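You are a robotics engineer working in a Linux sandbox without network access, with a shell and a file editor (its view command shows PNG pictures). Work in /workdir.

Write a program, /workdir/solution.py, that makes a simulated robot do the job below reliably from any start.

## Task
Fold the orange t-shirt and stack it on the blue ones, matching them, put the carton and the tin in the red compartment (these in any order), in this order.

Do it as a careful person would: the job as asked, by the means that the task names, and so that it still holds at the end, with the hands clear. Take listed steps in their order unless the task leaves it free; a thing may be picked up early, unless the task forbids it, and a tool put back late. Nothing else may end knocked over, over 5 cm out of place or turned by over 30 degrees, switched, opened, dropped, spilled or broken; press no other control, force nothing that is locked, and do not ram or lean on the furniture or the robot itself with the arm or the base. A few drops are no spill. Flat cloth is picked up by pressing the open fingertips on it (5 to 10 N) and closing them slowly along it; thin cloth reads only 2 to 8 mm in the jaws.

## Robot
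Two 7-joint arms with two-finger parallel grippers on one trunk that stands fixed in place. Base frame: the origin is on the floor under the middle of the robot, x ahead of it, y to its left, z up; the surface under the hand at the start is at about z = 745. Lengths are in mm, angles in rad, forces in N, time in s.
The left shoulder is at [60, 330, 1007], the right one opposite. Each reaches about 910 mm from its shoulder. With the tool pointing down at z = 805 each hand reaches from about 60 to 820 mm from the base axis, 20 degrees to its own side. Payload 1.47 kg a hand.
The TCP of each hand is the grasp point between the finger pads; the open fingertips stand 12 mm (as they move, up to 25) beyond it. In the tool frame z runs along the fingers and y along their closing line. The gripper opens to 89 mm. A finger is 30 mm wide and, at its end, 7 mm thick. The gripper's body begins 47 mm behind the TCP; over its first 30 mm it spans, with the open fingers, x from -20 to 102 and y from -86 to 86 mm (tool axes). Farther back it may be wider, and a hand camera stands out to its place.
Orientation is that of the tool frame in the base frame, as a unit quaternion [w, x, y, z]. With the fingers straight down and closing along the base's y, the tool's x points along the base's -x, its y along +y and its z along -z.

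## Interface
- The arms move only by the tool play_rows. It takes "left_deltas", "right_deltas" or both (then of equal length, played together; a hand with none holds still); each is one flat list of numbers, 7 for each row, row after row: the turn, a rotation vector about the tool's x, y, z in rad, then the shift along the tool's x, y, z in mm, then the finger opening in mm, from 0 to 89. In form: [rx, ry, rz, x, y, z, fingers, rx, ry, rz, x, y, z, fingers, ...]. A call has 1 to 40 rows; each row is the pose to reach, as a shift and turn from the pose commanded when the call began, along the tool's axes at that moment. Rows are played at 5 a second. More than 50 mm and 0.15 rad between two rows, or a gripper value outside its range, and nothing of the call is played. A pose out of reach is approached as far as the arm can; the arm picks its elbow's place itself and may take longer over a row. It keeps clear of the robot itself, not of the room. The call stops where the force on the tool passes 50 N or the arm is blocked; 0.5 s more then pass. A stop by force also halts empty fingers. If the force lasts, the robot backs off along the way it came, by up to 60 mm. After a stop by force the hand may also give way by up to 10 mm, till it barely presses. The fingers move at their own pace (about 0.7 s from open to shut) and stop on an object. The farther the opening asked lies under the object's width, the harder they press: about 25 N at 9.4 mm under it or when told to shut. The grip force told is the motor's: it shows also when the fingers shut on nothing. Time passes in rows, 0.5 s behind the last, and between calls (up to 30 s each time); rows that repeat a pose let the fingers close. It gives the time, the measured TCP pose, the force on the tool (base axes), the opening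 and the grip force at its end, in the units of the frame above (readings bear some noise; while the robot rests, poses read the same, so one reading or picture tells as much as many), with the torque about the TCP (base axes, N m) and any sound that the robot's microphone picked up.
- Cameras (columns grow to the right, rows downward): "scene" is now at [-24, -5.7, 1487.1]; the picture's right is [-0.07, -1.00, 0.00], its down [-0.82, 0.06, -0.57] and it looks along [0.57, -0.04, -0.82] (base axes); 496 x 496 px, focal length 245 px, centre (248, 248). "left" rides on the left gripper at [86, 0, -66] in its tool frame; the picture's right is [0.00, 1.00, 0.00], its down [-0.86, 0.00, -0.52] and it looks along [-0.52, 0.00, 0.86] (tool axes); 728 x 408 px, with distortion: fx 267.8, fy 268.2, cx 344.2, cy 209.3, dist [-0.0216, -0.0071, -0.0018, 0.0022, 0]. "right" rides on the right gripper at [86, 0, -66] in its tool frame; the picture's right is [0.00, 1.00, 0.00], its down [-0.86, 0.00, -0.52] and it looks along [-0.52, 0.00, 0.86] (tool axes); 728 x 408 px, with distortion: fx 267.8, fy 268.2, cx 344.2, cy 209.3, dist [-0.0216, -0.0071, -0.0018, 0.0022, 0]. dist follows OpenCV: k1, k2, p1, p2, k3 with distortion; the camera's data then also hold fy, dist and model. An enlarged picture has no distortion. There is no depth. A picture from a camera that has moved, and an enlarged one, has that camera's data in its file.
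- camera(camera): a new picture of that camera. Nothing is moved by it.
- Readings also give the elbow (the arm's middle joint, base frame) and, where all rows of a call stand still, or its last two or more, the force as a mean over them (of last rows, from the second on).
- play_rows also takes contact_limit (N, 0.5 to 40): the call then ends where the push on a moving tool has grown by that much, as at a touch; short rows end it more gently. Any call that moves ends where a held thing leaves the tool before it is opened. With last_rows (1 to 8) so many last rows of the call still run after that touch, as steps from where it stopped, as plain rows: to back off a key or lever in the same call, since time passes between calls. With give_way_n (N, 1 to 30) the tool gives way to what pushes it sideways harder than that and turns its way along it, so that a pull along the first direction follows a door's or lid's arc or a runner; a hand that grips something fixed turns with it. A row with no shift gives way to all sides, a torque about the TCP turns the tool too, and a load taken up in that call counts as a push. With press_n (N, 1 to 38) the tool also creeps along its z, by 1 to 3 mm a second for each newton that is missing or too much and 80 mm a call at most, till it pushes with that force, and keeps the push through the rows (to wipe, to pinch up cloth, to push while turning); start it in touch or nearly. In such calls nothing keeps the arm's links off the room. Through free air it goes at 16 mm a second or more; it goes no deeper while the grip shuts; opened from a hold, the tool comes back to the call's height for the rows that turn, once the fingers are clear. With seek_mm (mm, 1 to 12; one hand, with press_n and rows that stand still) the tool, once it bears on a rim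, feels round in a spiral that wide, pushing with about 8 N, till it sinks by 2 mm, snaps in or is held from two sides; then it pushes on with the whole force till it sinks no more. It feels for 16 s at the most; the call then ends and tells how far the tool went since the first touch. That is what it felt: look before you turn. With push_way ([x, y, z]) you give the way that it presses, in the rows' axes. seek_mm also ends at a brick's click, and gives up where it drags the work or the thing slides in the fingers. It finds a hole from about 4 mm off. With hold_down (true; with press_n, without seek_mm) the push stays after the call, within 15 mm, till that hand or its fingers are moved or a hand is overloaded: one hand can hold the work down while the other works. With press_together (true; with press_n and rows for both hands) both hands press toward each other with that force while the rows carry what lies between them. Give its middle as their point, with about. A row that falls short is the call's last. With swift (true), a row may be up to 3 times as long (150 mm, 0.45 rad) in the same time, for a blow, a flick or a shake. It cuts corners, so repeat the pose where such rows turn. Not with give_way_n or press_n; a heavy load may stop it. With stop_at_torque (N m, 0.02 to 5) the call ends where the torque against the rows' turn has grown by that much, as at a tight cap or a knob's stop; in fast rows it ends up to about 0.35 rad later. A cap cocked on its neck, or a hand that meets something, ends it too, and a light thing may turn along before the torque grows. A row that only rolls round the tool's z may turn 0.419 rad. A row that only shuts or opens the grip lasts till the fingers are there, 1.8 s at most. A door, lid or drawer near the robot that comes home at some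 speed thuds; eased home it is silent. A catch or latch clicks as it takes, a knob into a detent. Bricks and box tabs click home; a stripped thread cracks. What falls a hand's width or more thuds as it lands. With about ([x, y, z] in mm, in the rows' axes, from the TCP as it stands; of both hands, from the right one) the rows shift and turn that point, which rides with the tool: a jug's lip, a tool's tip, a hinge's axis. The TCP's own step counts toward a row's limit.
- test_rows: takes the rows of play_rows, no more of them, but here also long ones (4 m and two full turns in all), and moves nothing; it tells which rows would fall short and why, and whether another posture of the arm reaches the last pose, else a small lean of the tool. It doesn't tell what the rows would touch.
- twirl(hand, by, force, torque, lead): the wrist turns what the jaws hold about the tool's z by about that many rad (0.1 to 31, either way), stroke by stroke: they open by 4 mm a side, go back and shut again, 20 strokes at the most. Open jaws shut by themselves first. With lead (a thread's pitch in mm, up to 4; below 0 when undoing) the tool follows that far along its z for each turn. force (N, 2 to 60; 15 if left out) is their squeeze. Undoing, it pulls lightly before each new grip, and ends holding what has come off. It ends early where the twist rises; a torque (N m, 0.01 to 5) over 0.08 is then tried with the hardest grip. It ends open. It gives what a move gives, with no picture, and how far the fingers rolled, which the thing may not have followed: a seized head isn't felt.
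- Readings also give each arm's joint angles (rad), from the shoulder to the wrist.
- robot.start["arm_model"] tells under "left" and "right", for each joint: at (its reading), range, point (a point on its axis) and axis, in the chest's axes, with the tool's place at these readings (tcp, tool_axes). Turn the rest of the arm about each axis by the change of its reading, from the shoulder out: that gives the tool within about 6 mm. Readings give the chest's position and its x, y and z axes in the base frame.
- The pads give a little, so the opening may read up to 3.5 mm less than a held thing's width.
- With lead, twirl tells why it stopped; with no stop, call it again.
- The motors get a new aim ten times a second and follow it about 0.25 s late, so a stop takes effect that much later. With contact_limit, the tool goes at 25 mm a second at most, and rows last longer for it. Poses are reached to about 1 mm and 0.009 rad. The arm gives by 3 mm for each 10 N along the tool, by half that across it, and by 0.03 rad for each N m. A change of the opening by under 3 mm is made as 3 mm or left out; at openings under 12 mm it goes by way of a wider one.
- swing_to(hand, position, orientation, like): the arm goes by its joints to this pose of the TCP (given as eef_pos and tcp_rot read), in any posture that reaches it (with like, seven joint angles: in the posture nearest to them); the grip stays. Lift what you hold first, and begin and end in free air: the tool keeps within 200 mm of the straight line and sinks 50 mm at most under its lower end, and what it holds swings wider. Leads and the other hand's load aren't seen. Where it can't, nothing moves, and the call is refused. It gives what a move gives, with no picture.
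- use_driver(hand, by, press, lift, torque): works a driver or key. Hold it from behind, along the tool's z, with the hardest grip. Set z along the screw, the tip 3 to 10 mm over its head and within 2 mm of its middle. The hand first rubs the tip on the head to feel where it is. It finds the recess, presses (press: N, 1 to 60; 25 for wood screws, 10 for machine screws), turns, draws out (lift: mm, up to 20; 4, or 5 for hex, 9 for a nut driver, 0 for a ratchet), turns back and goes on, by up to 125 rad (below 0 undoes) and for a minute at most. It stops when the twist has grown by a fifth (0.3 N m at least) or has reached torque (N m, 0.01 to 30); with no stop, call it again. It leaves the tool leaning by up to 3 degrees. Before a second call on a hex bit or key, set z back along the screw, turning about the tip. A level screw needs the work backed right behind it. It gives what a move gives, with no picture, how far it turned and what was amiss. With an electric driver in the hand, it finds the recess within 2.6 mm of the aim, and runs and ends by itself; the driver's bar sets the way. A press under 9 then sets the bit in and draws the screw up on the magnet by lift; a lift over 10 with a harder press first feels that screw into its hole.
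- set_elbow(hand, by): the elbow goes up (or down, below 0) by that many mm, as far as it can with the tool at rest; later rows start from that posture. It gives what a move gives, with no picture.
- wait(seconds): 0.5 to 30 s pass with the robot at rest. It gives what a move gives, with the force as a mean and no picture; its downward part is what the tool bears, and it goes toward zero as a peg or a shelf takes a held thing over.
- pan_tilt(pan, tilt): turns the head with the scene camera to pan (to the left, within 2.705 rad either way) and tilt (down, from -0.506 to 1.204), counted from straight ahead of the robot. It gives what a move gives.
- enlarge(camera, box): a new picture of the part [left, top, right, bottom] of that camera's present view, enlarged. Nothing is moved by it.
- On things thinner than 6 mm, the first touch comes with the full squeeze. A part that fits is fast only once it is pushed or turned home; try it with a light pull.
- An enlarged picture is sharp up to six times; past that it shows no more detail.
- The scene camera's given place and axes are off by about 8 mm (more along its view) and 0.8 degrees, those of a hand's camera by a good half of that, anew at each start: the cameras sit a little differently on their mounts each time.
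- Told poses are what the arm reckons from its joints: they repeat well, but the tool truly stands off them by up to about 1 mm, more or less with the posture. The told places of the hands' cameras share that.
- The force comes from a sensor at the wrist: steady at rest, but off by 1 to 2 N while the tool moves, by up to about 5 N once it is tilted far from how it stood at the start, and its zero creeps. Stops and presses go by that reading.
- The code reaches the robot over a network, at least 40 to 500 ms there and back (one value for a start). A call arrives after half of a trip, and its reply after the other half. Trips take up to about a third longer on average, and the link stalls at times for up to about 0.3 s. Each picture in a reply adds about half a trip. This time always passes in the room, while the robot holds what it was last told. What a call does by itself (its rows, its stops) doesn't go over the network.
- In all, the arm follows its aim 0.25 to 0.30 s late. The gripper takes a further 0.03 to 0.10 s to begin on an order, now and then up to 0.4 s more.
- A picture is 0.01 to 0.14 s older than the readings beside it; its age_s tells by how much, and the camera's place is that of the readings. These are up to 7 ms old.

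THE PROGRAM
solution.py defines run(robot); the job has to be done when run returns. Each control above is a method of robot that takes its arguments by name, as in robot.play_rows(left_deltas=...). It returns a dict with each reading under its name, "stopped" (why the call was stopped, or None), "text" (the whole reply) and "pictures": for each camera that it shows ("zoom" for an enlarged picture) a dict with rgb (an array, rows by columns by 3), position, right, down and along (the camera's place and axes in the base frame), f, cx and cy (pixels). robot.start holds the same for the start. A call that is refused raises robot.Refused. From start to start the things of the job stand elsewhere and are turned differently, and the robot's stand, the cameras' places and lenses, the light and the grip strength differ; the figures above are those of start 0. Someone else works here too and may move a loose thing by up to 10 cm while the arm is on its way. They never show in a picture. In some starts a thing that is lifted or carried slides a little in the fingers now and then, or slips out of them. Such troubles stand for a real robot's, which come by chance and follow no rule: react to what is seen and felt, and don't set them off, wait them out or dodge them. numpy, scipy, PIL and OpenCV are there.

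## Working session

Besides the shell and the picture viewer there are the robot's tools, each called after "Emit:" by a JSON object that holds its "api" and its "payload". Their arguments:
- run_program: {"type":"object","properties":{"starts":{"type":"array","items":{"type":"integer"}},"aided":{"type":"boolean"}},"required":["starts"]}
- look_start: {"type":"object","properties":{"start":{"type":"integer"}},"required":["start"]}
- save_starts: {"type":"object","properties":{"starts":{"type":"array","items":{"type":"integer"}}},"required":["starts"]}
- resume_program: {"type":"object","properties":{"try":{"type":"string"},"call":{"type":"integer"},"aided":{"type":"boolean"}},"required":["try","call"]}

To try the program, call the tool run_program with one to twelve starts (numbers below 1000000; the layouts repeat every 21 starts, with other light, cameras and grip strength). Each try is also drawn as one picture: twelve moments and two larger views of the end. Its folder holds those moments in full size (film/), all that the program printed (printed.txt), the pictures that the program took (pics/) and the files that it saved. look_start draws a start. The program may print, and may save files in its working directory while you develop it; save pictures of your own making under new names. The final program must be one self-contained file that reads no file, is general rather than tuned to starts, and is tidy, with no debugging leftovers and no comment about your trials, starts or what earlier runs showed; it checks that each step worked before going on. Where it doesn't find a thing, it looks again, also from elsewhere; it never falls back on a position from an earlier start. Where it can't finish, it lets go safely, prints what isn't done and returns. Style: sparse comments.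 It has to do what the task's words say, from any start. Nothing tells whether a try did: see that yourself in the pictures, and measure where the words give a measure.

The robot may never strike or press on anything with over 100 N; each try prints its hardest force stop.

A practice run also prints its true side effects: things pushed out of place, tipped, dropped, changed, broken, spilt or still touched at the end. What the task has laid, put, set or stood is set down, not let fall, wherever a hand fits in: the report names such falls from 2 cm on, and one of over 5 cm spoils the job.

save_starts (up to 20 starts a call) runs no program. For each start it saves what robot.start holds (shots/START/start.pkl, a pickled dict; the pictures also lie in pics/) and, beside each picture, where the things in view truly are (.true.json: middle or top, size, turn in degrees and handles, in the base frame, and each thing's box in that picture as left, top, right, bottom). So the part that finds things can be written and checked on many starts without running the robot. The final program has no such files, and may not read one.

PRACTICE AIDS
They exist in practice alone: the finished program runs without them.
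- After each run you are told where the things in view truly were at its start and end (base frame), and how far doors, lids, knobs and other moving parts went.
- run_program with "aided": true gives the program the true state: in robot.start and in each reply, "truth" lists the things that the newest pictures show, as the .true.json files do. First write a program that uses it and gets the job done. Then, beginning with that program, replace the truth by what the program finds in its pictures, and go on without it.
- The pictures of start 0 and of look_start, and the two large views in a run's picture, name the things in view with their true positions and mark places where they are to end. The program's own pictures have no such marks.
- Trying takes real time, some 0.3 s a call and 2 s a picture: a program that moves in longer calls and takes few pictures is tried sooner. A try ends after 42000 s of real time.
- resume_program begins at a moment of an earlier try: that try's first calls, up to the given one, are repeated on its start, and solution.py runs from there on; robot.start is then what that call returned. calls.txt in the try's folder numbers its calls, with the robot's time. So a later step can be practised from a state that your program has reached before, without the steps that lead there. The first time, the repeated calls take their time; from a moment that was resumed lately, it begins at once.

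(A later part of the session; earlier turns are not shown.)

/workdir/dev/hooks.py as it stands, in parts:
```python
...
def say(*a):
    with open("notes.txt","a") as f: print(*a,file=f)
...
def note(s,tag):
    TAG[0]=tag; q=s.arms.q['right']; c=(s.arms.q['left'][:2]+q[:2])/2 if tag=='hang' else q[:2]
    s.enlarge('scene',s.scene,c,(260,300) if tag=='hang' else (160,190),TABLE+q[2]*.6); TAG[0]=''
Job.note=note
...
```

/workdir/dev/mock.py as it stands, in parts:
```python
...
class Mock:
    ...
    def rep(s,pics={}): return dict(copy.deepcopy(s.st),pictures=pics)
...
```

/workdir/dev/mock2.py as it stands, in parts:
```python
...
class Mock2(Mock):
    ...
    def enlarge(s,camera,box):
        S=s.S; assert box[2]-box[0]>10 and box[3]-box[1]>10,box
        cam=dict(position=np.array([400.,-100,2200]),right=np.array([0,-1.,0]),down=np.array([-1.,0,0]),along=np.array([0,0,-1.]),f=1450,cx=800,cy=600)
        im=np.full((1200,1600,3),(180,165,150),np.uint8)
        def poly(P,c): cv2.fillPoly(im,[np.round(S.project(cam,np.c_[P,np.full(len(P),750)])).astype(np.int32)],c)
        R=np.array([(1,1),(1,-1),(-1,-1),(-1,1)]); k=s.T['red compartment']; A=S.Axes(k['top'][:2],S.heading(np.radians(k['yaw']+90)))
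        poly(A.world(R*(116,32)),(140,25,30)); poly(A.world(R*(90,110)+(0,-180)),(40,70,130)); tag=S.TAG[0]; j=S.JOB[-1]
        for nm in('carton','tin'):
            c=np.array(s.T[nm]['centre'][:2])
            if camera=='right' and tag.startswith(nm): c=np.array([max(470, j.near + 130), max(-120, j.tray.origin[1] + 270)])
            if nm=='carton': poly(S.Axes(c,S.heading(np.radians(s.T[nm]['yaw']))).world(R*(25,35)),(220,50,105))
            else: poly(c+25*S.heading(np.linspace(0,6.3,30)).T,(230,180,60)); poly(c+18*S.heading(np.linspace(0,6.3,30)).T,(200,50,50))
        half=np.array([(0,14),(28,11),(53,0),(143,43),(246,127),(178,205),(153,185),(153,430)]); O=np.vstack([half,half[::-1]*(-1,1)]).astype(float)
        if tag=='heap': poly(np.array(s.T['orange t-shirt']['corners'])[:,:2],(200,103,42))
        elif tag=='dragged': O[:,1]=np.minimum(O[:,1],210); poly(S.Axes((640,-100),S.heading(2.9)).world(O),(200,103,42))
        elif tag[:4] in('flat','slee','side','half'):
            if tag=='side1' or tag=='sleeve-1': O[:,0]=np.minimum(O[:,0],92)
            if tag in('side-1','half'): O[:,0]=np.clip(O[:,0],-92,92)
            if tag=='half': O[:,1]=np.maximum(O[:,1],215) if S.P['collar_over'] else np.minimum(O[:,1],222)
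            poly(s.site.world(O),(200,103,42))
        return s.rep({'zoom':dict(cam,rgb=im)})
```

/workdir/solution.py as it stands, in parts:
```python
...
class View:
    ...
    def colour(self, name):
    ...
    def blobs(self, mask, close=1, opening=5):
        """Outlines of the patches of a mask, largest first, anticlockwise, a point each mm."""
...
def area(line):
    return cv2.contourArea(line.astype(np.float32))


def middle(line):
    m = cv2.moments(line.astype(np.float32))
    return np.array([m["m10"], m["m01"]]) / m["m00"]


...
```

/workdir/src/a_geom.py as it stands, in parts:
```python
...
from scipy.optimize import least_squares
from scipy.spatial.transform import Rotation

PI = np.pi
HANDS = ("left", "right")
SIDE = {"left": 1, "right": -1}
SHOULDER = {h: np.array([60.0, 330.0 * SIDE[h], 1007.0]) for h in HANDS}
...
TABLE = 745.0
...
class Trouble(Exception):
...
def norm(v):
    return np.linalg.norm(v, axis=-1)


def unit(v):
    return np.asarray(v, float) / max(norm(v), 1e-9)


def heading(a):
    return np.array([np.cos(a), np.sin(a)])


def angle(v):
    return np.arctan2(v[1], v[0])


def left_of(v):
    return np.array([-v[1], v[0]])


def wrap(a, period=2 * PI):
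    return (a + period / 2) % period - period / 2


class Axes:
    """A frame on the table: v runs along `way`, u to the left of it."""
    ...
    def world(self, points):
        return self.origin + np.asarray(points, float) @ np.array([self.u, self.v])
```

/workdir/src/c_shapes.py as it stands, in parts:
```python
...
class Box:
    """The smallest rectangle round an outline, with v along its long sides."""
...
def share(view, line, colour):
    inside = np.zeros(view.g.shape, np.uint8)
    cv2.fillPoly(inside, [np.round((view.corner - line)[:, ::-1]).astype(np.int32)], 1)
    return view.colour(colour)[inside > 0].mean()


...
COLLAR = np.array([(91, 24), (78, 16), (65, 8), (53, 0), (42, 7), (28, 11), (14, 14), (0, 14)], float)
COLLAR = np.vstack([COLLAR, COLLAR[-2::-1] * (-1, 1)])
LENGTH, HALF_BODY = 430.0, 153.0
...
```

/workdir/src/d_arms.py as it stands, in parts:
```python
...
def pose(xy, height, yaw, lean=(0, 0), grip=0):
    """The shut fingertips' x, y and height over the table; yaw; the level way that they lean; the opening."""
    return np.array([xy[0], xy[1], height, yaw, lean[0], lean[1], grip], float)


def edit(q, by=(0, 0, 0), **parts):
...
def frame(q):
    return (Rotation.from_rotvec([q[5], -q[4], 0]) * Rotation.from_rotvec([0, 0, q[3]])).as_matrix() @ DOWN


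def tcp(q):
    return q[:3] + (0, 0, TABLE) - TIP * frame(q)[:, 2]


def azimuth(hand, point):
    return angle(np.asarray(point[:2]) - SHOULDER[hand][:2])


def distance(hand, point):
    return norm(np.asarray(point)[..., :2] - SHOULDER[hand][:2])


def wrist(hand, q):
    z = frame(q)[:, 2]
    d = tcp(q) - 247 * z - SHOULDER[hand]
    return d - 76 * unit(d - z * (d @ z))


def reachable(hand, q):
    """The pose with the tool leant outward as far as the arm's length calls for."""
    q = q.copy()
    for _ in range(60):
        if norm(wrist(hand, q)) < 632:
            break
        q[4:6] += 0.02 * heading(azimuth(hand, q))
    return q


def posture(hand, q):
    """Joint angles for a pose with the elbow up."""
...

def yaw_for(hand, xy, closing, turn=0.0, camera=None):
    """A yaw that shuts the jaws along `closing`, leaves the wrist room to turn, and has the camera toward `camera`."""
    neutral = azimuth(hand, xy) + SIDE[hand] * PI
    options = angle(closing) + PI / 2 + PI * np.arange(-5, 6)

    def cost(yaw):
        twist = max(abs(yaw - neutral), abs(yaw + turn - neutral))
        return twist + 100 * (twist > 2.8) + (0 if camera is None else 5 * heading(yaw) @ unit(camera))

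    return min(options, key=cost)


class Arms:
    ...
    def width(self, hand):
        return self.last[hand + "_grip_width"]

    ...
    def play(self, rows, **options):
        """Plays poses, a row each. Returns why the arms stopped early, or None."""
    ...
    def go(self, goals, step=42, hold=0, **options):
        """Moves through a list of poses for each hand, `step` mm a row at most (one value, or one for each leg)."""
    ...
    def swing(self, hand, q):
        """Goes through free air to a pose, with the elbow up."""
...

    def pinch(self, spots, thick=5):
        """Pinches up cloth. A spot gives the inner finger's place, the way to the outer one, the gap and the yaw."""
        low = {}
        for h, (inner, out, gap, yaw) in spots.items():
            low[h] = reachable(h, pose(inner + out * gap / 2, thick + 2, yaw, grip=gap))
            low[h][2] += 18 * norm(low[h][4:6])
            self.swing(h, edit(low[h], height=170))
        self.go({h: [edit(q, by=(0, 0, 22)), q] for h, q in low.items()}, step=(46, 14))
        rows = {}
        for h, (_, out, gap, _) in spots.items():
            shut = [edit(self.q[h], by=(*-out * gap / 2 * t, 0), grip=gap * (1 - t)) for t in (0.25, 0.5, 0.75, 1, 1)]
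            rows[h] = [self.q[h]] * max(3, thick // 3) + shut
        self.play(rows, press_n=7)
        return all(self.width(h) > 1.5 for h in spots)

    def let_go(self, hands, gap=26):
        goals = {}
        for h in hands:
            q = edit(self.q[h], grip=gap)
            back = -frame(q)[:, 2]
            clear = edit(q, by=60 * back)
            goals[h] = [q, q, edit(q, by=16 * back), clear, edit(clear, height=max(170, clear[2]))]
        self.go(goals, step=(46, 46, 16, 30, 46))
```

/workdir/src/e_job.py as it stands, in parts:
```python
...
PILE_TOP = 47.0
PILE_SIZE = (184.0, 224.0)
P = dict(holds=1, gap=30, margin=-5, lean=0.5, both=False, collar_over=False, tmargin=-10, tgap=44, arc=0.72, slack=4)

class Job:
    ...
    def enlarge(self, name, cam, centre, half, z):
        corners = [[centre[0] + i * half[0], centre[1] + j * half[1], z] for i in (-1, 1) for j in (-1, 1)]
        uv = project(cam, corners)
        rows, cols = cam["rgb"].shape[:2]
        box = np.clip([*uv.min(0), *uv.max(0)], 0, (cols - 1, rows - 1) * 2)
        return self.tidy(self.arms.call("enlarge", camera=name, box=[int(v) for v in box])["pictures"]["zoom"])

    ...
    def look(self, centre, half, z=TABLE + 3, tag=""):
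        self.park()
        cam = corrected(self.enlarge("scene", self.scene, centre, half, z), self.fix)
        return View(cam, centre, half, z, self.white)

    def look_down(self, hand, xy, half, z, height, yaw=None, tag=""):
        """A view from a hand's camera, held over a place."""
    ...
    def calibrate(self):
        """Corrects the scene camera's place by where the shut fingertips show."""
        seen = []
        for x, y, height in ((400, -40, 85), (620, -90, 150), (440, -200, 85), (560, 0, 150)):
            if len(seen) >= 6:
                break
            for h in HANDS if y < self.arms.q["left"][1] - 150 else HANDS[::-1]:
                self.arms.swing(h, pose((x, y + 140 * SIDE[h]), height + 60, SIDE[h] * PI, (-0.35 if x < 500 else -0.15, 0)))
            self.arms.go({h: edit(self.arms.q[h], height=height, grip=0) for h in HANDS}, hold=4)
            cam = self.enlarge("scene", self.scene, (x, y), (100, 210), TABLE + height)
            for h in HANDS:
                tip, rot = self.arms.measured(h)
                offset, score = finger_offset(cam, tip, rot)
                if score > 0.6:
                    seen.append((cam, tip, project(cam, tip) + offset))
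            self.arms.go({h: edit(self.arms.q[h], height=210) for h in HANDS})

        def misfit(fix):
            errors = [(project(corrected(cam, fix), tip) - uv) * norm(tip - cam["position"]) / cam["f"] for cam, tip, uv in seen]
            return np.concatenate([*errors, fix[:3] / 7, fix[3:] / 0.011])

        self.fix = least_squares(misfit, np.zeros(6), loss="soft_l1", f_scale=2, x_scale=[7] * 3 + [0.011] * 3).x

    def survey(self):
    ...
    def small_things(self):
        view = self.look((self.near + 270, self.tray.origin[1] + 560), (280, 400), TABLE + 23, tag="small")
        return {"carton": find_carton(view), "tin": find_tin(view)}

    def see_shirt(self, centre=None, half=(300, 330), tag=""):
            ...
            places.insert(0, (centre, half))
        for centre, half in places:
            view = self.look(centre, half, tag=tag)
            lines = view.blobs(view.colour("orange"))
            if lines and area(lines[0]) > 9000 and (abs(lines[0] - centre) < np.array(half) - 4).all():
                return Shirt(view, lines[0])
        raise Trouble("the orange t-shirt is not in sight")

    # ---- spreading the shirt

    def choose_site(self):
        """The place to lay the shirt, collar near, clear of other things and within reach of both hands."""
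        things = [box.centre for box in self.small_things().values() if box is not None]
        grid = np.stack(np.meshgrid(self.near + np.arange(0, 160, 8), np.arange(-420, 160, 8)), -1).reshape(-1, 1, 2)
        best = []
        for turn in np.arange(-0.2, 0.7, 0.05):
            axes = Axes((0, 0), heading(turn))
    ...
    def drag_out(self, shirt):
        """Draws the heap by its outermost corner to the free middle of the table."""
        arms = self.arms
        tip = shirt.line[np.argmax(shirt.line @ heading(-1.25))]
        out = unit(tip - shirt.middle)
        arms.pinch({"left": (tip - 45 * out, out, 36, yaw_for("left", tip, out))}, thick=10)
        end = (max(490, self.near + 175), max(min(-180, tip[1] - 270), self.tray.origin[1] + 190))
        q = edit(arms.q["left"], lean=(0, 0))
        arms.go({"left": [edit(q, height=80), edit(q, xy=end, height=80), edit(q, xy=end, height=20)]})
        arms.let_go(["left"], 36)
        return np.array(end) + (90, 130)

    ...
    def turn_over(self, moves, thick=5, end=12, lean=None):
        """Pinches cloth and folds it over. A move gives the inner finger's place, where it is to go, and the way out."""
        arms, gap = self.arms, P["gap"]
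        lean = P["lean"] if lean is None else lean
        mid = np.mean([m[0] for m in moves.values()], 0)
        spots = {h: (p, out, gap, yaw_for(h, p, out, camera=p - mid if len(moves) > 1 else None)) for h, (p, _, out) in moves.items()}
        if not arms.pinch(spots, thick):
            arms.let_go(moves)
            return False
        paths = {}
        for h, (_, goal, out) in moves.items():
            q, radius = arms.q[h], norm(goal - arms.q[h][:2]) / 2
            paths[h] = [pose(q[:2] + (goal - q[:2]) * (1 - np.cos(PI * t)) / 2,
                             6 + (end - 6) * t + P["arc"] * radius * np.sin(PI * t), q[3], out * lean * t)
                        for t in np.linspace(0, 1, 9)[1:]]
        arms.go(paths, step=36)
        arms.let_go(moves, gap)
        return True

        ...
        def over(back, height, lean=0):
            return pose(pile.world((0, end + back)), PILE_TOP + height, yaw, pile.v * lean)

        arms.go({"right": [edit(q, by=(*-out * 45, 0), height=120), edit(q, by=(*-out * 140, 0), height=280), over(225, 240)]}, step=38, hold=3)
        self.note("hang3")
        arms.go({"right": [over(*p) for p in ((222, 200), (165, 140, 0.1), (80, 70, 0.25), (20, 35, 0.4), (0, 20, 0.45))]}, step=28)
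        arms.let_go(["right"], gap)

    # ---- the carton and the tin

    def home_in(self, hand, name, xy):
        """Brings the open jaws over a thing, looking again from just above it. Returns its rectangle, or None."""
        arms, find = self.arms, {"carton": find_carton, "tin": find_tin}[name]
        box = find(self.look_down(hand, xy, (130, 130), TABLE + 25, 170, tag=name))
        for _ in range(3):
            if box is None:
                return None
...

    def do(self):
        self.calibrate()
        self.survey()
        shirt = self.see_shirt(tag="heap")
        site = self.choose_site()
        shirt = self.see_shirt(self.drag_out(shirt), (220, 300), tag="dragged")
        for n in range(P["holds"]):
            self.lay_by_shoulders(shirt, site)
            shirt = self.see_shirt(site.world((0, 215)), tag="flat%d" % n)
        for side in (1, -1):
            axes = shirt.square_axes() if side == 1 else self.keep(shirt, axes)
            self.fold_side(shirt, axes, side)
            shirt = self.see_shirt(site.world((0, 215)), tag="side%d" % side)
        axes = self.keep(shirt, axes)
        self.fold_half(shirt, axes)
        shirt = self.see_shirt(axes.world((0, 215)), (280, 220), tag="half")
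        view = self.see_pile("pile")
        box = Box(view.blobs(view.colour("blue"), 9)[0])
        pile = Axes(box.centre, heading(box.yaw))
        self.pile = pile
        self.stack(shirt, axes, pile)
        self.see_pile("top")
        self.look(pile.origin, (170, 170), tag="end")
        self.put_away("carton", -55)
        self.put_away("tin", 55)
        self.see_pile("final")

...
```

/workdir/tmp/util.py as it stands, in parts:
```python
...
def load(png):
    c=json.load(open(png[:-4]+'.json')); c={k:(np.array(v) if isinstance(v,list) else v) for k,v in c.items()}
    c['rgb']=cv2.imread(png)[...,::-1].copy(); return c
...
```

```bash
cd /workdir; python - <<'E'
s=open('src/d_arms.py').read()
s=s.replace('''def yaw_for(''','''def links(hand, q):
    """Points along the hand and the arm, with the elbow up."""
    d, z = wrist(hand, q), frame(q)[:, 2]
    lift = posture(hand, q)[1] + 0.177
    elbow = SHOULDER[hand] + 297.7 * np.array([*heading(angle(d)) * np.sin(lift), np.cos(lift)])
    joints = [tcp(q) - 50 * z, tcp(q) - 247 * z, SHOULDER[hand] + d, elbow, SHOULDER[hand]]
    return np.vstack([np.linspace(a, b, 9) for a, b in zip(joints, joints[1:])])


def clearance(poses):
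    left, right = (links(h, reachable(h, poses[h])) for h in HANDS)
    return norm(left[:, None] - right).min()


def yaw_for(''',1)
open('src/d_arms.py','w').write(s)
E
cd tmp; python - <<'E'
import pickle,glob
exec(''.join(open(f'../src/{f}.py').read() for f in('a_geom','b_vision','c_shapes','d_arms')))
class R: pass
out=[]
for run in sorted(glob.glob('../runs/009_*')):
    L=pickle.load(open(run+'/log.pkl','rb'))
    for i,(t,r) in enumerate(L):
        if 'left_eef_pos' not in r: continue
        R.start=r; a=Arms(R); c=clearance(a.q)
        if c<175:
            f=np.array(r['left_wrist_force'])-r['right_wrist_force']
            out.append((round(c),run[-7:],i+1,round(norm(f[:2]),1),round(f[2],1),round(norm(a.q['left'][:2]-a.q['right'][:2])),bool(r['stopped']),any('reach' in k for k in r)))
for o in sorted(out): print(o)
E
```

```text
(30, '_start8', 70, np.float64(0.2), np.float64(0.0), 147, False, True)
(45, 'start10', 66, np.float64(0.9), np.float64(0.2), 111, False, True)
(49, '_start8', 72, np.float64(0.9), np.float64(-1.5), 154, False, False)
(51, '_start8', 71, np.float64(1.0), np.float64(-0.3), 154, False, False)
(54, 'start10', 65, np.float64(0.1), np.float64(-0.2), 111, False, False)
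(55, 'start10', 63, np.float64(0.5), np.float64(-0.1), 104, False, True)
(55, 'start10', 64, np.float64(0.1), np.float64(-0.1), 112, False, True)
(64, '_start6', 47, np.float64(0.6), np.float64(-0.3), 106, False, True)
(65, '_start6', 48, np.float64(0.5), np.float64(-0.6), 108, False, False)
(68, '_start6', 49, np.float64(0.2), np.float64(-0.5), 110, False, False)
(76, '_start7', 42, np.float64(0.2), np.float64(-0.5), 204, False, True)
(77, '_start7', 43, np.float64(0.5), np.float64(0.0), 205, False, False)
(77, '_start7', 44, np.float64(2.1), np.float64(-1.7), 200, False, False)
(90, 'start16', 82, np.float64(88.9), np.float64(-21.6), 59, False, True)
(92, 'start16', 83, np.float64(1.9), np.float64(-1.3), 53, True, False)
(94, '_start5', 68, np.float64(12.9), np.float64(0.8), 97, False, True)
(97, '_start5', 69, np.float64(11.6), np.float64(4.6), 95, False, True)
(97, '_start5', 70, np.float64(6.8), np.float64(-0.9), 95, False, False)
(97, 'start16', 81, np.float64(1.0), np.float64(-2.1), 68, True, True)
(98, '_start5', 53, np.float64(22.7), np.float64(9.1), 93, False, True)
(98, '_start5', 54, np.float64(14.8), np.float64(-0.5), 95, False, False)
(98, '_start5', 55, np.float64(16.1), np.float64(-1.1), 95, False, False)
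(98, '_start5', 71, np.float64(8.3), np.float64(-0.8), 95, False, False)
(98, '_start6', 46, np.float64(0.8), np.float64(-0.5), 113, False, True)
(99, '_start0', 16, np.float64(0.3), np.float64(0.1), 143, False, False)
(99, '_start6', 55, np.float64(27.2), np.float64(14.7), 93, False, True)
(99, '_start6', 56, np.float64(28.0), np.float64(1.7), 94, False, False)
(100, '_start2', 16, np.float64(0.3), np.float64(0.6), 145, False, False)
(100, '_start3', 16, np.float64(0.9), np.float64(-0.3), 144, False, False)
(100, '_start5', 52, np.float64(23.4), np.float64(-1.4), 96, False, True)
(100, '_start6', 57, np.float64(29.8), np.float64(-0.9), 95, False, False)
(100, 'start10', 16, np.float64(0.7), np.float64(0.1), 145, False, False)
(100, 'start19', 16, np.float64(0.8), np.float64(0.0), 144, False, False)
(101, '_start1', 16, np.float64(0.8), np.float64(0.3), 144, False, False)
(101, '_start6', 16, np.float64(0.7), np.float64(0.0), 145, False, False)
(101, 'start16', 94, np.float64(46.8), np.float64(-11.7), 92, False, True)
(102, '_start1', 88, np.float64(12.6), np.float64(-2.6), 49, False, False)
(102, '_start6', 54, np.float64(27.7), np.float64(-2.9), 99, False, True)
(102, 'start16', 92, np.float64(40.4), np.float64(-18.5), 89, False, True)
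(102, 'start16', 93, np.float64(53.8), np.float64(-15.2), 88, False, True)
(104, '_start5', 62, np.float64(39.3), np.float64(1.7), 100, False, False)
(104, '_start6', 58, np.float64(1.2), np.float64(0.3), 99, True, False)
(105, '_start1', 87, np.float64(4.0), np.float64(-2.5), 46, True, False)
(105, 'start10', 57, np.float64(29.8), np.float64(-1.8), 100, False, False)
(107, 'start16', 91, np.float64(47.3), np.float64(-17.2), 99, False, True)
(109, 'start16', 84, np.float64(8.0), np.float64(2.8), 76, False, False)
(110, '_start1', 86, np.float64(6.8), np.float64(-8.7), 61, True, False)
(110, 'start10', 56, np.float64(43.2), np.float64(-14.3), 106, False, True)
(111, 'start10', 55, np.float64(28.6), np.float64(-1.0), 108, False, True)
(112, 'start10', 58, np.float64(6.0), np.float64(0.6), 107, True, False)
(114, 'start10', 46, np.float64(0.5), np.float64(0.0), 118, False, False)
(114, 'start10', 47, np.float64(0.2), np.float64(-0.9), 119, False, False)
(114, 'start10', 50, np.float64(2.4), np.float64(-1.3), 124, False, False)
(115, 'start16', 85, np.float64(2.3), np.float64(1.2), 94, True, False)
(117, 'start10', 48, np.float64(1.3), np.float64(-1.6), 118, False, False)
(118, '_start5', 63, np.float64(62.4), np.float64(0.0), 112, False, False)
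(118, 'start10', 49, np.float64(1.5), np.float64(-1.5), 129, False, False)
(121, '_start5', 60, np.float64(42.7), np.float64(-2.4), 117, False, True)
(123, '_start5', 61, np.float64(67.6), np.float64(-30.8), 118, False, True)
(129, '_start7', 1, np.float64(0.4), np.float64(0.3), 141, False, False)
(133, '_start1', 53, np.float64(0.7), np.float64(0.3), 193, False, False)
(133, 'start16', 42, np.float64(0.2), np.float64(0.8), 213, False, False)
(135, '_start0', 74, np.float64(0.5), np.float64(-0.1), 135, False, False)
(135, '_start0', 75, np.float64(0.3), np.float64(-0.4), 136, False, False)
(135, '_start0', 76, np.float64(0.6), np.float64(0.3), 135, False, False)
(136, '_start1', 89, np.float64(0.5), np.float64(0.7), 75, False, False)
(137, '_start7', 45, np.float64(6.2), np.float64(-29.4), 133, True, False)
(137, 'start16', 43, np.float64(0.1), np.float64(0.7), 213, False, False)
(138, '_start1', 52, np.float64(3.2), np.float64(5.7), 192, False, False)
(138, '_start6', 64, np.float64(0.9), np.float64(1.8), 137, False, False)
(138, 'start16', 44, np.float64(0.9), np.float64(-0.9), 214, False, False)
(139, '_start0', 77, np.float64(0.6), np.float64(-0.4), 140, False, False)
(140, '_start0', 78, np.float64(0.6), np.float64(-0.5), 140, False, False)
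(140, '_start2', 78, np.float64(10.5), np.float64(-20.4), 143, False, False)
(140, '_start6', 63, np.float64(0.4), np.float64(-0.5), 141, False, False)
(140, '_start8', 74, np.float64(0.6), np.float64(-0.2), 153, False, False)
(141, '_start6', 62, np.float64(0.1), np.float64(0.1), 141, False, False)
(141, '_start8', 73, np.float64(0.6), np.float64(-0.6), 155, False, False)
(148, '_start2', 77, np.float64(19.1), np.float64(1.4), 145, False, False)
(148, 'start16', 45, np.float64(1.6), np.float64(-6.1), 136, True, False)
(150, '_start2', 75, np.float64(18.7), np.float64(-12.8), 148, False, False)
(150, '_start2', 76, np.float64(14.6), np.float64(-14.2), 149, False, False)
(153, '_start5', 47, np.float64(0.7), np.float64(0.6), 199, False, False)
(155, '_start5', 46, np.float64(5.5), np.float64(0.5), 198, False, False)
(156, '_start1', 49, np.float64(2.0), np.float64(1.2), 184, False, False)
(163, '_start1', 47, np.float64(0.4), np.float64(-0.1), 197, False, False)
(164, '_start3', 52, np.float64(17.0), np.float64(2.0), 186, False, False)
(166, '_start1', 48, np.float64(0.2), np.float64(0.9), 198, False, False)
(166, '_start3', 53, np.float64(1.2), np.float64(0.6), 195, False, False)
(167, '_start1', 42, np.float64(0.7), np.float64(0.0), 207, False, False)
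(168, '_start1', 41, np.float64(9.1), np.float64(1.5), 204, False, False)
(169, '_start6', 65, np.float64(0.4), np.float64(0.1), 145, False, False)
(171, 'start16', 47, np.float64(1.0), np.float64(-1.2), 168, False, False)
(174, 'start16', 48, np.float64(0.1), np.float64(0.2), 170, False, False)
(175, 'start10', 1, np.float64(0.4), np.float64(0.1), 144, False, False)
```

```bash
cd /workdir; cp -r src dev/src9; python - <<'E'
s=open('src/e_job.py').read()
a=s.index('    # ---- spreading the shirt'); b=s.index('    # ---- the carton and the tin'); c=s.index('    def do(self):')
head=s[:a].replace('''P = dict(holds=1, gap=30, margin=-5, lean=0.5, both=False, collar_over=False, tmargin=-10, tgap=44, arc=0.72, slack=4)''','P = {}')
head=head.replace('''(560, 0, 150)):''','''(560, -260, 150)):''')
open('src/e_job.py','w').write(head)
open('src/g_things.py','w').write(s[b:c])
E
cat > src/f_fold.py <<'E'
    # ---- spreading the shirt

    def choose_site(self, outline, spots, turns, pairs=()):
        """Axes at which an outline is clear of other things and each hand reaches its spots (hand, u, v, spare)."""
        grid = np.stack(np.meshgrid(self.near + np.arange(0, 330, 8), np.arange(-480, 200, 8)), -1).reshape(-1, 1, 2)
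        outline = np.asarray(outline, float)
        outline = np.vstack([np.linspace(a, b, 5) for a, b in zip(outline, np.roll(outline, 1, 0))])
        best = []
        for turn in turns:
            axes = Axes((0, 0), heading(turn))
            cloth = grid + axes.world(outline)
            gap = (abs(self.tray.local(cloth)) - (130, 180)).max(-1).min(-1) - 25
            for thing in self.things:
                gap = np.minimum(gap, norm(cloth - thing).min(-1) - 75)
            gap = np.minimum(gap, (cloth[..., 0].min(-1) - self.near) / 3)
            far = np.zeros(len(grid))
            for h, u, v, spare in spots:
                points = grid[:, 0] + axes.world((u, v))
                far = np.maximum(far, distance(h, points) - spare)
                gap = np.minimum(gap, points[:, 0] - max(self.near + 15, 290))
            cost = np.maximum(far, 700) + 0.1 * far - 1.5 * np.minimum(gap, 0) + 20 * abs(turn - np.mean(turns))
            for i in np.argsort(cost)[:200:20]:
                axes = Axes(grid[i, 0], heading(turn))
                room = min([clearance({h: pose(axes.world(p), 0, 0) for h, p in zip(HANDS, pair)}) for pair in pairs], default=200)
                best.append((cost[i] + max(0, 175 - room), turn, *grid[i, 0]))
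        cost, turn, x, y = min(best)
        say("site", round(cost), round(np.degrees(turn)), round(x), round(y))
        return Axes((x, y), heading(turn))

    def drag_out(self, shirt):
        """Draws the heap by its outermost corner to the free middle of the table."""
        arms = self.arms
        tip = shirt.line[np.argmax(shirt.line @ heading(-1.25))]
        out = unit(tip - shirt.middle)
        arms.pinch({"left": (tip - 45 * out, out, 36, yaw_for("left", tip, out))}, thick=10)
        end = np.array([max(490, self.near + 175), max(min(-180, tip[1] - 270), self.tray.origin[1] + 190)])
        q = edit(arms.q["left"], lean=(0, 0))
        arms.go({"left": [edit(q, height=80), edit(q, xy=end + 0.3 * (tip - end), height=80), edit(q, xy=end, height=15)]})
        arms.let_go(["left"], 36)
        return end + (90, 130)

    def hang_and_lay(self, points, site, length, gap, thick=5, give=40, ease=8, lean=0.3, drag=20, tag=""):
        """Pinches the cloth at two points, hangs it taut between them, and lays it down trailing along the site's v."""
        arms = self.arms
        across = unit(points["left"] - points["right"])
        turn, out = wrap(angle(site.u) - angle(across)), left_of(across)
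        spots = {h: (p, out, gap, yaw_for(h, p, out, turn, camera=SIDE[h] * across)) for h, p in points.items()}
        if not arms.pinch(spots, thick, centred=True):
            arms.let_go(HANDS)
            return False
        start = dict(arms.q)
        half = norm(start["left"][:2] - start["right"][:2]) / 2

        def both(centre, height, share=1.0, lean=0.0):
            way = heading(angle(across) + turn * share)
            return {h: pose(centre + SIDE[h] * half * way, height, start[h][3] + turn * share, site.v * lean) for h in HANDS}

        def follow(path, **options):
            return arms.go({h: [p[h] for p in path] for h in HANDS}, **options)

        here, top, height = (start["left"][:2] + start["right"][:2]) / 2, site.world((0, length + drag)), length + 15
        over = here + 0.7 * (self.shirt.middle - here)
        follow([both(here + 0.3 * (over - here), 100, 0), both(over, height - 30, 0)]
               + [both(over + (top - over) * t, height, t) for t in (0.33, 0.67, 1)], hold=2)
        half += give
        follow([both(top, height)], step=4, contact_limit=3)
        half = (norm(arms.q["left"][:2] - arms.q["right"][:2]) - ease) / 2
        say("spacing", tag, round(norm(start["left"][:2] - start["right"][:2])), round(2 * half))
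        self.note(tag)
        path = ((0.88, 0.88, 0), (0.62, 0.66, 0), (0.3, 0.36, 0.3), (0.08, 0.12, 0.8), (0, 0, 1))
        follow([both(site.world((0, b * (length + drag))), 11 + z * (length - 11), 1, lean * t) for b, z, t in path], step=38)
        arms.let_go(HANDS, gap)
        return True

    def hang_by_sleeves(self):
        line = self.shirt.line[::4]
        ends = line[list(np.unravel_index(norm(line[:, None] - line).argmax(), (len(line),) * 2))]
        ends = ends[np.argsort(-ends[:, 1])]
        points = {h: p + 20 * unit(middle_near(self.shirt.line, p, 45) - p) for h, p in zip(HANDS, ends)}
        site = self.choose_site([(235, 0), (160, 90), (153, 310), (-153, 310), (-160, 90), (-235, 0)],
                                [(h, SIDE[h] * u, v, spare) for h in HANDS for u, v, spare in ((131, 292, -10), (220, 0, 0), (220, 330, 110))],
                                np.arange(-0.1, 0.55, 0.05))
        self.hang_and_lay(points, site, 330, 36, thick=8, give=55, ease=12, drag=-10, tag="hang1")
        self.shirt = self.see_shirt(site.world((0, 160)), (260, 330), tag="laid")
        return site

    def hang_by_hem(self, site):
        hem = self.shirt.hem(site)
        axes = Axes((hem[1] + hem[-1]) / 2, left_of(hem[-1] - hem[1]))
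        say("hem", round(norm(hem[1] - hem[-1])))
        gap, points = P["hemgap"], {}
        for h in HANDS:
            u = SIDE[h] * (norm(hem[1] - hem[-1]) / 2 - P["inset"])
            points[h] = axes.world((u, self.shirt.end(axes, 1, u) - gap / 2 - P["hemmargin"]))
        site = self.choose_site([(u, LENGTH - v) for u, v in SHAPE],
                                [("left", 90, 18, 0), ("right", 90, 390, 0), ("left", 131, 0, 0), ("right", -131, 0, 0),
                                 ("left", 131, 430, 120), ("right", -131, 430, 120)],
                                np.arange(-0.25, 0.3, 0.05), [((90, 18), (90, 390))])
        self.hang_and_lay(points, Axes(site.world((0, 15)), site.v), 420, gap, give=20, lean=P["laylean"], tag="hang2")
        self.shirt = self.see_shirt(site.world((0, 215)), tag="flat")
        return Axes(site.world((0, LENGTH)), -site.v)

    def note(self, tag):
        pass

    # ---- folding

    def first_side(self, guess):
        """Lifts the face-up shirt by the fold line of one side and lays it face down, that side on top."""
        shirt, fold = self.shirt, PILE_SIZE[0] / 2
        hem = shirt.hem(guess)
        collar = shirt.collar(guess)
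        axes = Axes(collar, (hem[1] + hem[-1]) / 2 - collar)
        say("flat", round(shirt.area), round(shirt.misfit, 1), "hem", axes.local(hem[1]).round(), axes.local(hem[-1]).round())
        low = axes.local(hem[-1])[0] + HALF_BODY - P["hemfold"]
        points = {"right": axes.world((-fold, shirt.end(axes, -1, -fold) + 22)),
                  "left": axes.world((low, shirt.end(axes, 1, low) - 20))}
        site = self.choose_site([(min(u, fold), v) for u, v in SHAPE],
                                [("left", -135, 412, 0), ("right", -230, 150, 0), ("right", -62, 412, 0), ("left", 62, 40, 0),
                                 ("right", fold, 40, 0), ("left", -250, 412, 110), ("right", -250, 40, 110)],
                                np.arange(1.0, 1.6, 0.05))
        line = Axes(site.world((fold - 8, 225)), -site.u)
        self.hang_and_lay(points, line, 340, P["gap"], give=15, ease=P["ease"], lean=P["laylean"], tag="hang3")
        self.shirt = self.see_shirt(site.world((-70, 215)), (260, 320), tag="side1")
        return self.shirt.along_edge(site, fold)

    def turn_over(self, moves, gap, thick=5, end=12, lean=0.5, apart=0.0):
        """Pinches cloth and folds it over. A move gives the inner finger's place, where it is to go, and the way out."""
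        arms = self.arms
        mid = np.mean([m[0] for m in moves.values()], 0)
        spots = {h: (p, out, gap, yaw_for(h, p, out, camera=p - mid if len(moves) > 1 else None)) for h, (p, _, out) in moves.items()}
        tilt = {h: apart * unit(mid - m[0]) for h, m in moves.items()}
        if not arms.pinch(spots, thick, tilt=tilt):
            arms.let_go(moves)
            return False
        paths = {}
        for h, (_, goal, out) in moves.items():
            q, radius = arms.q[h], norm(goal - arms.q[h][:2]) / 2
            paths[h] = [pose(q[:2] + (goal - q[:2]) * (1 - np.cos(PI * t)) / 2,
                             6 + (end - 6) * t + P["arc"] * radius * np.sin(PI * t), q[3], tilt[h] + out * lean * t)
                        for t in np.linspace(0, 1, 9)[1:]]
        arms.go(paths, step=36)
        arms.let_go(moves, min(gap, 30))
        return True

    def second_side(self, axes):
        shirt, fold, gap = self.shirt, PILE_SIZE[0] / 2, P["gap2"]
        local = axes.local(shirt.line)
        sleeve = local[(local[:, 1] > 40) & (local[:, 1] < 240)]
        u, v = sleeve[sleeve[:, 0] < sleeve[:, 0].min() + 20].mean(0)
        cuff = (shirt.reach(axes, -1, v) - 6 - gap, v, fold)
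        v = shirt.end(axes, 1, -120) - 19
        hem = (shirt.reach(axes, -1, v) - 3 - gap, v, P["hemfold2"])
        say("second", np.round(cuff), np.round(hem))
        moves = {h: (axes.world((-u, v)), axes.world((u - 2 * f - 5, v)), -axes.u) for h, (u, v, f) in zip(HANDS, (hem, cuff))}
        self.turn_over(moves, gap, end=14, lean=P["lean2"])
        self.shirt = self.see_shirt(axes.world((0, 215)), (220, 320), tag="side2")
        return self.shirt.along_edge(axes, fold)

    def fold_half(self, axes):
        shirt, gap, moves = self.shirt, P["gap3"], {}
        way = -1 if P["collar_over"] else 1
        row = 400 if way == 1 else 70
        centre = (shirt.reach(axes, 1, row) - shirt.reach(axes, -1, row)) / 2
        for h, u in (("right", 0),) if P["one"] else (("left", 64), ("right", -64)):
            v = shirt.end(axes, way, centre + u) - way * (5 + gap)
            moves[h] = (axes.world((centre + u, v)), axes.world((u, 2 * PILE_SIZE[1] - v + way * 10)), way * axes.v)
        self.turn_over(moves, gap, thick=11, end=22, lean=0.3, apart=0 if P["one"] else P["apart"])
        self.shirt = self.see_shirt(axes.world((0, 215)), (220, 320), tag="half")

    # ---- stacking

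    def see_pile(self, tag=""):
        guess = self.tray.world((0, -46))
        return self.look_down("right", guess, (230, 170), TABLE + PILE_TOP - 3, 370, tag=tag)

    def stack(self, axes, pile):
        arms, shirt, gap = self.arms, self.shirt, P["tgap"]
        way = -1 if P["collar_over"] else 1
        out = way * axes.v
        u = (shirt.reach(axes, 1, 222 - way * 50) - shirt.reach(axes, -1, 222 - way * 50)) / 2
        inner = axes.world((u, shirt.end(axes, way, u))) + out * (P["tmargin"] - gap)
        turn = wrap(angle(pile.v) - angle(axes.v))
        arms.pinch({"right": (inner, out, gap, yaw_for("right", inner, out, turn))}, thick=20)
        q = edit(arms.q["right"], lean=(0, 0))
        yaw = q[3] + turn
        end = -PILE_SIZE[1] / 2 + 20

        def over(back, height, lean=0):
            return pose(pile.world((0, end + back)), PILE_TOP + height, yaw, pile.v * lean)

        lean = np.clip((distance("right", pile.world((0, end))) - 250) / 270, 0, 0.4)
        arms.go({"right": [edit(q, by=(*-out * 45, 0), height=120), edit(q, by=(*-out * 140, 0), height=280), over(215, 240)]}, step=38, hold=3)
        self.note("hang4")
        path = ((212, 205, 0), (160, 145, 0.2), (75, 70, 0.6), (20, 32, 0.9), (0, 16, 1))
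        arms.go({"right": [over(back, height, lean * t) for back, height, t in path]}, step=28)
        arms.let_go(["right"], gap)

E
cat > src/h_run.py <<'E'
    def do(self):
        self.calibrate()
        self.survey()
        self.things = [box.centre for box in self.small_things().values() if box is not None]
        self.shirt = self.see_shirt(tag="heap")
        self.shirt = self.see_shirt(self.drag_out(self.shirt), (220, 300), tag="dragged")
        axes = self.hang_by_hem(self.hang_by_sleeves())
        axes = self.second_side(self.first_side(axes))
        self.fold_half(axes)
        view = self.see_pile("pile")
        box = Box(view.blobs(view.colour("blue"), 9)[0])
        self.pile = Axes(box.centre, heading(box.yaw))
        self.stack(axes, self.pile)
        self.see_pile("top")
        self.look(self.pile.origin, (170, 170), tag="end")


def run(robot):
    Job(robot).do()
E
python - <<'E'
s=open('src/d_arms.py').read()
a=s.index('    def pinch('); b=s.index('    def let_go')
s=s[:a]+'''    def pinch(self, spots, thick=5, centred=False, tilt=None):
        """Pinches up cloth. A spot gives the inner finger's place, the way to the outer one, the gap and the yaw."""
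        low = {}
        for h, (place, out, gap, yaw) in spots.items():
            low[h] = reachable(h, pose(place + out * gap / 2 * (not centred), thick + 2, yaw, tilt[h] if tilt else (0, 0), gap), out)
            low[h][2] += 18 * norm(low[h][4:6])
        if len(low) > 1 and clearance(low) < 120:
            raise Trouble("the hands would meet")
        for h in low:
            self.swing(h, edit(low[h], height=170))
        self.go({h: [edit(q, by=(0, 0, 22)), q] for h, q in low.items()}, step=(46, 14))
        rows = {}
        for h, (_, out, gap, _) in spots.items():
            shut = [edit(self.q[h], by=(*-out * gap / 2 * t * (not centred), 0), grip=gap * (1 - t)) for t in (0.25, 0.5, 0.75, 1, 1)]
            rows[h] = [self.q[h]] * max(3, thick // 3) + shut
        self.play(rows, press_n=7)
        return all(self.width(h) > 1.0 for h in spots)

'''+s[b:]
s=s.replace('''def reachable(hand, q):
    """The pose with the tool leant outward as far as the arm's length calls for."""
    q = q.copy()
    for _ in range(60):
        if norm(wrist(hand, q)) < 632:
            break
        q[4:6] += 0.02 * heading(azimuth(hand, q))
    return q''','''def reachable(hand, q, closing=(0, 0)):
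    """The pose with the tool leant outward as far as the arm's length calls for, and little of that along `closing`."""
    q, way = q.copy(), heading(azimuth(hand, q))
    way = unit(way - 0.75 * (way @ closing) * np.asarray(closing))
    for _ in range(60):
        if norm(wrist(hand, q)) < 636:
            break
        q[4:6] += 0.02 * way
    return q''')
open('src/d_arms.py','w').write(s)
s=open('src/c_shapes.py').read()
a=s.index('CUFF ='); 
s=s[:a]+'''SHAPE = np.array([(53, 0), (143, 43), (240, 130), (178, 205), (153, 205), (153, 430)], float)
SHAPE = np.vstack([SHAPE, SHAPE[::-1] * (-1, 1)])


def middle_near(line, point, radius):
    return line[norm(line - point) < radius].mean(0)


class Shirt:
    """The shirt's outline as it lies. Axes given to it start at the collar and run to the hem."""

    def __init__(self, view, line):
        self.line, self.area, self.middle = line, area(line), middle(line)
        self.printed = (1 - share(view, line, "orange")) * self.area

    def at(self, index):
        return self.line[np.asarray(index) % len(self.line)]

    def collar(self, axes):
        """The point midway between the collar's tips. Sets `misfit`, how badly the outline there matches a collar."""
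        model = COLLAR @ [-1, 1j]
        model = model - model.mean()
        local, best = axes.local(self.line), []
        starts = np.flatnonzero(local[:, 1] < local[:, 1].min() + 70)
        for span in range(100, 126, 3):
            steps = np.r_[-45, -30, -15, np.linspace(0, span, 9).round(), span + 15, span + 30, span + 45]
            seen = self.at(starts[:, None] + steps.astype(int)) @ [1, 1j]
            seen -= seen.mean(1, keepdims=True)
            error = (abs(seen) ** 2).sum(1) + (abs(model) ** 2).sum() - 2 * abs(seen @ model.conj())
            best.append((np.sqrt(error.min() / len(model)), starts[error.argmin()], span))
        self.misfit, first, span = min(best)
        return (self.at(first) + self.at(first + span)) / 2

    def hem(self, axes):
        local = axes.local(self.line)
        return {s: self.line[np.argmax(local @ (0.7 * s, 1))] for s in (1, -1)}

    def along_edge(self, guess, offset):
        """Axes that run beside the folded edge on the u side, `offset` from it."""
        top = guess.local(self.line)[:, 1].min()
        edge = np.array([(self.reach(guess, 1, v), v) for v in top + np.arange(60, 390, 10)])
        slope, u = theilslopes(edge[:, 0], edge[:, 1], method="joint")[:2]
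        axes = Axes(guess.world((u - offset, 0)), guess.v + slope * guess.u)
        say("edge", round(np.degrees(slope), 1), round(u - offset), "collar", axes.local(self.collar(axes)).round(), round(self.misfit, 1))
        return Axes(axes.world((0, axes.local(self.line)[:, 1].min())), axes.v)

    def reach(self, axes, side, v, span=4):
        """How far the cloth extends to one side at a place along its length."""
        local = axes.local(self.line)
        off = abs(local[:, 1] - v)
        return (side * local[off < off.min() + span, 0]).max()

    def end(self, axes, way, u, span=6):
        local = axes.local(self.line)
        off = abs(local[:, 0] - u)
        return way * (way * local[off < off.min() + span, 1]).max()
'''
open('src/c_shapes.py','w').write(s)
s=open('src/a_geom.py').read()
s=s.replace('import Rotation\n','import Rotation\nfrom scipy.stats import theilslopes\n')
open('src/a_geom.py','w').write(s)
s=open('dev/hooks.py').read()
s=s.replace('''c=(s.arms.q['left'][:2]+q[:2])/2 if tag=='hang' else q[:2]
    s.enlarge('scene',s.scene,c,(260,300) if tag=='hang' else (160,190),TABLE+q[2]*.6)''','''two=tag!='hang4'; c=(s.arms.q['left'][:2]+q[:2])/2 if two else q[:2]
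    s.enlarge('scene',s.scene,c,(260,300) if two else (160,190),TABLE+q[2]*.6)''')
open('dev/hooks.py','w').write(s)
E
cat > dev/v10.py <<'E'
def variant(n):
    k={0:0,1:1,2:2,3:3,4:4,5:5,6:6,7:7,8:8,18:9,10:10,14:11}.get(n,0)
    P.update(hemgap=(24,30)[k%2], inset=(22,35)[k//2%2], hemmargin=(3,3,-3)[k%3], laylean=(.3,.6)[k//3%2], hemfold=(88,82)[k//6],
             gap=(30,24,36)[k%3], ease=(8,3)[k%2], gap2=(20,28)[k//2%2], hemfold2=(78,85)[k%2], lean2=(.4,.8)[k//4%2], arc=.72,
             gap3=30, collar_over=k in(2,5,8), one=k in(3,7,11), apart=(.25,.12)[k%2], tmargin=(-8,8,8)[k//2%3], tgap=(44,52,36)[k//2%3])
E
cat > tmp/dry.py <<'E'
import sys,os,importlib; sys.path[:0]=['/workdir','/workdir/dev']
from mock2 import Mock2; import solution as S, numpy as np
for n in map(int,sys.argv[1].split(',')):
    importlib.reload(S)
    if os.path.exists('notes.txt'): os.remove('notes.txt')
    m=Mock2(n,S); f=S.Job.choose_site; m.sites=[]
    def g(s,*a): m.sites.append(f(s,*a)); return m.sites[-1]
    S.Job.choose_site=g; leans=[]; p=S.Arms.pinch
    def pinch(s,spots,*a,**k):
        r=p(s,spots,*a,**k); leans.append('/'.join('%.2f,%.2f'%(abs(s.q[h][4:6]@spots[h][1]),abs(s.q[h][4:6]@S.left_of(spots[h][1]))) for h in spots).replace('0.00,0.00','-').replace('0.','.')+(' c%d'%S.clearance(s.q) if len(spots)>1 and S.clearance(s.q)<200 else '')); return r
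    S.Arms.pinch=pinch
    S.run(m); t=open('notes.txt').read()
    print(n,m.st['t'],[l[5:] for l in t.split('\n') if l.startswith('site')],' | '.join(leans),t[t.index('Traceback'):][-700:] if 'Traceback' in t else '')
E
python - <<'E'
s=open('dev/mock2.py').read()
a=s.index("        elif tag[:4] in("); b=s.index("        return s.rep({'zoom'")
s=s[:a]+'''        elif tag=='laid': O[:,1]=np.maximum(O[:,1]-120,0); poly(s.sites[0].world(O),(200,103,42))
        elif tag=='flat': O[:,1]=430-O[:,1]; poly(s.sites[1].world(O),(200,103,42))
        elif tag[:4] in('side','half'):
            O[:,0]=np.minimum(O[:,0],92)
            if tag!='side1': O[:,0]=np.clip(O[:,0],-92,92)
            if tag=='half': O[:,1]=np.maximum(O[:,1],215) if S.P.get('collar_over') else np.minimum(O[:,1],222)
            poly(s.sites[2].world(O),(200,103,42))
'''+s[b:]
open('dev/mock2.py','w').write(s)
E
cat src/*.py dev/hooks.py dev/v10.py > solution.py; cd tmp; time python dry.py 0,1,2,3,4,5,6,7,8,9,10,11,12,13,14,15,16,17,18,19
```

```text
0 115.3 ['762 11 333 -128', '769 0 293 -120', '768 74 429 -320'] - | -/- | -/- | -/- c170 | -/- | .00,.25/.02,.24 c164 | - 
1 114.7 ['762 11 341 -136', '770 -6 309 -160', '771 74 461 -304'] - | -/- | -/- | -/- c169 | -/- | .00,.12/.02,.06 c137 | - 
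2 115.7 ['762 0 298 0', '815 0 282 -40', '767 77 378 -256'] .02,.10 | -/- | -/- | .01,.06/- c192 | -/- | .00,.25/.00,.25 c164 | - 
3 114.9 ['763 11 338 -168', '770 0 298 -112', '768 74 434 -304'] .06,.13 | -/- | -/- | -/- c169 | -/- | - | - 
4 115.7 ['768 9 394 -104', '846 -6 370 -112', '770 74 442 -336'] - | -/- | -/- | .02,.20/- c155 | -/- | .00,.25/.01,.23 c163 | - 
crash
5 85.4 ['762 9 327 -88', '774 0 287 -96', '764 74 375 -304'] - | -/- | -/- | -/- c178 | -/- /solution.py", line 688, in turn_over
    if not arms.pinch(spots, thick, tilt=tilt):
           ~~~~~~~~~~^^^^^^^^^^^^^^^^^^^^^^^^^
  File "/workdir/tmp/dry.py", line 10, in pinch
    r=p(s,spots,*a,**k); leans.append('/'.join('%.2f,%.2f'%(abs(s.q[h][4:6]@spots[h][1]),abs(s.q[h][4:6]@S.left_of(spots[h][1]))) for h in spots).replace('0.00,0.00','-').replace('0.','.')+(' c%d'%S.clearance(s.q) if len(spots)>1 and S.clearance(s.q)<200 else '')); return r
  File "/workdir/solution.py", line 435, in pinch
    raise Trouble("the hands would meet")
solution.Trouble: the hands would meet

fix [0. 0. 0. 0. 0. 0.] felt (array([ 570.96636963, -488.48193359]), np.float64(1.5363315601798542)) pile False

6 114.7 ['762 6 319 -64', '779 0 287 -80', '764 74 375 -304'] - | -/- | -/- | -/- c176 | -/- | .00,.25/.00,.25 c165 | - 
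7 115.1 ['762 0 304 0', '807 0 288 -64', '768 74 384 -248'] .01,.04 | -/- | -/- | .00,.02/- c180 | -/- | - | - 
8 116.5 ['764 9 358 -96', '803 -3 326 -128', '766 74 406 -304'] .02,.08 | -/- | -/- | .00,.02/- c154 | -/- | .00,.25/.00,.25 c152 | - 
9 115.3 ['764 3 336 -32', '831 0 304 -48', '768 74 400 -256'] - | -/- | -/- | .02,.12/- c180 | -/- | .00,.25/.02,.19 c161 | - 
10 114.9 ['761 6 313 -64', '778 0 289 -80', '763 74 369 -296'] - | -/- | -/- | -/- c175 | -/- | .00,.25/.00,.25 c165 | - 
11 114.9 ['761 0 290 8', '848 0 266 16', '771 80 378 -208'] - | -/- | -/- | .02,.14/- | -/- | .00,.25/.02,.19 c161 | - 
12 114.3 ['761 3 301 -40', '785 0 285 -72', '764 74 373 -304'] - | -/- | -/- | -/- c184 | -/- | .00,.25/.00,.25 c165 | - 
13 114.7 ['762 9 325 -80', '782 0 285 -80', '767 74 421 -296'] - | -/- | -/- | -/- c183 | -/- | .00,.25/.01,.21 c162 | - 
14 115.1 ['762 9 338 -96', '777 0 306 -128', '767 74 386 -336'] - | -/- | -/- | -/- c155 | -/- | - | - 
15 115.1 ['766 11 334 8', '826 0 278 -8', '769 77 374 -216'] - | -/- | -/- | .02,.12/- c199 | -/- | .00,.25/.03,.20 c161 | - 
16 115.7 ['769 11 412 -144', '848 -11 388 -104', '780 74 452 -344'] .11,.26 | -/- | -/- | .03,.24/- c166 | -/- | .00,.25/.01,.21 c162 | - 
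17 115.1 ['767 6 372 -72', '842 0 348 -80', '767 77 428 -304'] - | -/- | -/- | .03,.22/- c154 | -/- | .00,.25/.00,.25 c165 | - 
18 114.7 ['764 11 363 -136', '789 0 307 -128', '769 74 395 -352'] - | -/- | -/- | -/- c155 | -/- | .00,.12/.00,.12 c145 | - 
19 116.1 ['770 17 390 -232', '799 -6 334 -168', '799 77 502 -328'] .03,.24 | -/- | -/- | -/- c152 | .06,.05/- | .00,.25/.05,.06 c150 | - 
real	1m17.162s
user	1m17.743s
sys	0m4.643s
```

```bash
cd /workdir; sed -i 's/apart=(.25,.12)/apart=(.27,.2)/' dev/v10.py; cat src/*.py dev/hooks.py dev/v10.py > solution.py; cd tmp; python dry.py 5 | cut -c1-200
```

```text
5 114.7 ['762 9 327 -88', '774 0 287 -96', '764 74 375 -304'] - | -/- | -/- | -/- c178 | -/- | .00,.20/.00,.20 c137 | - 
```

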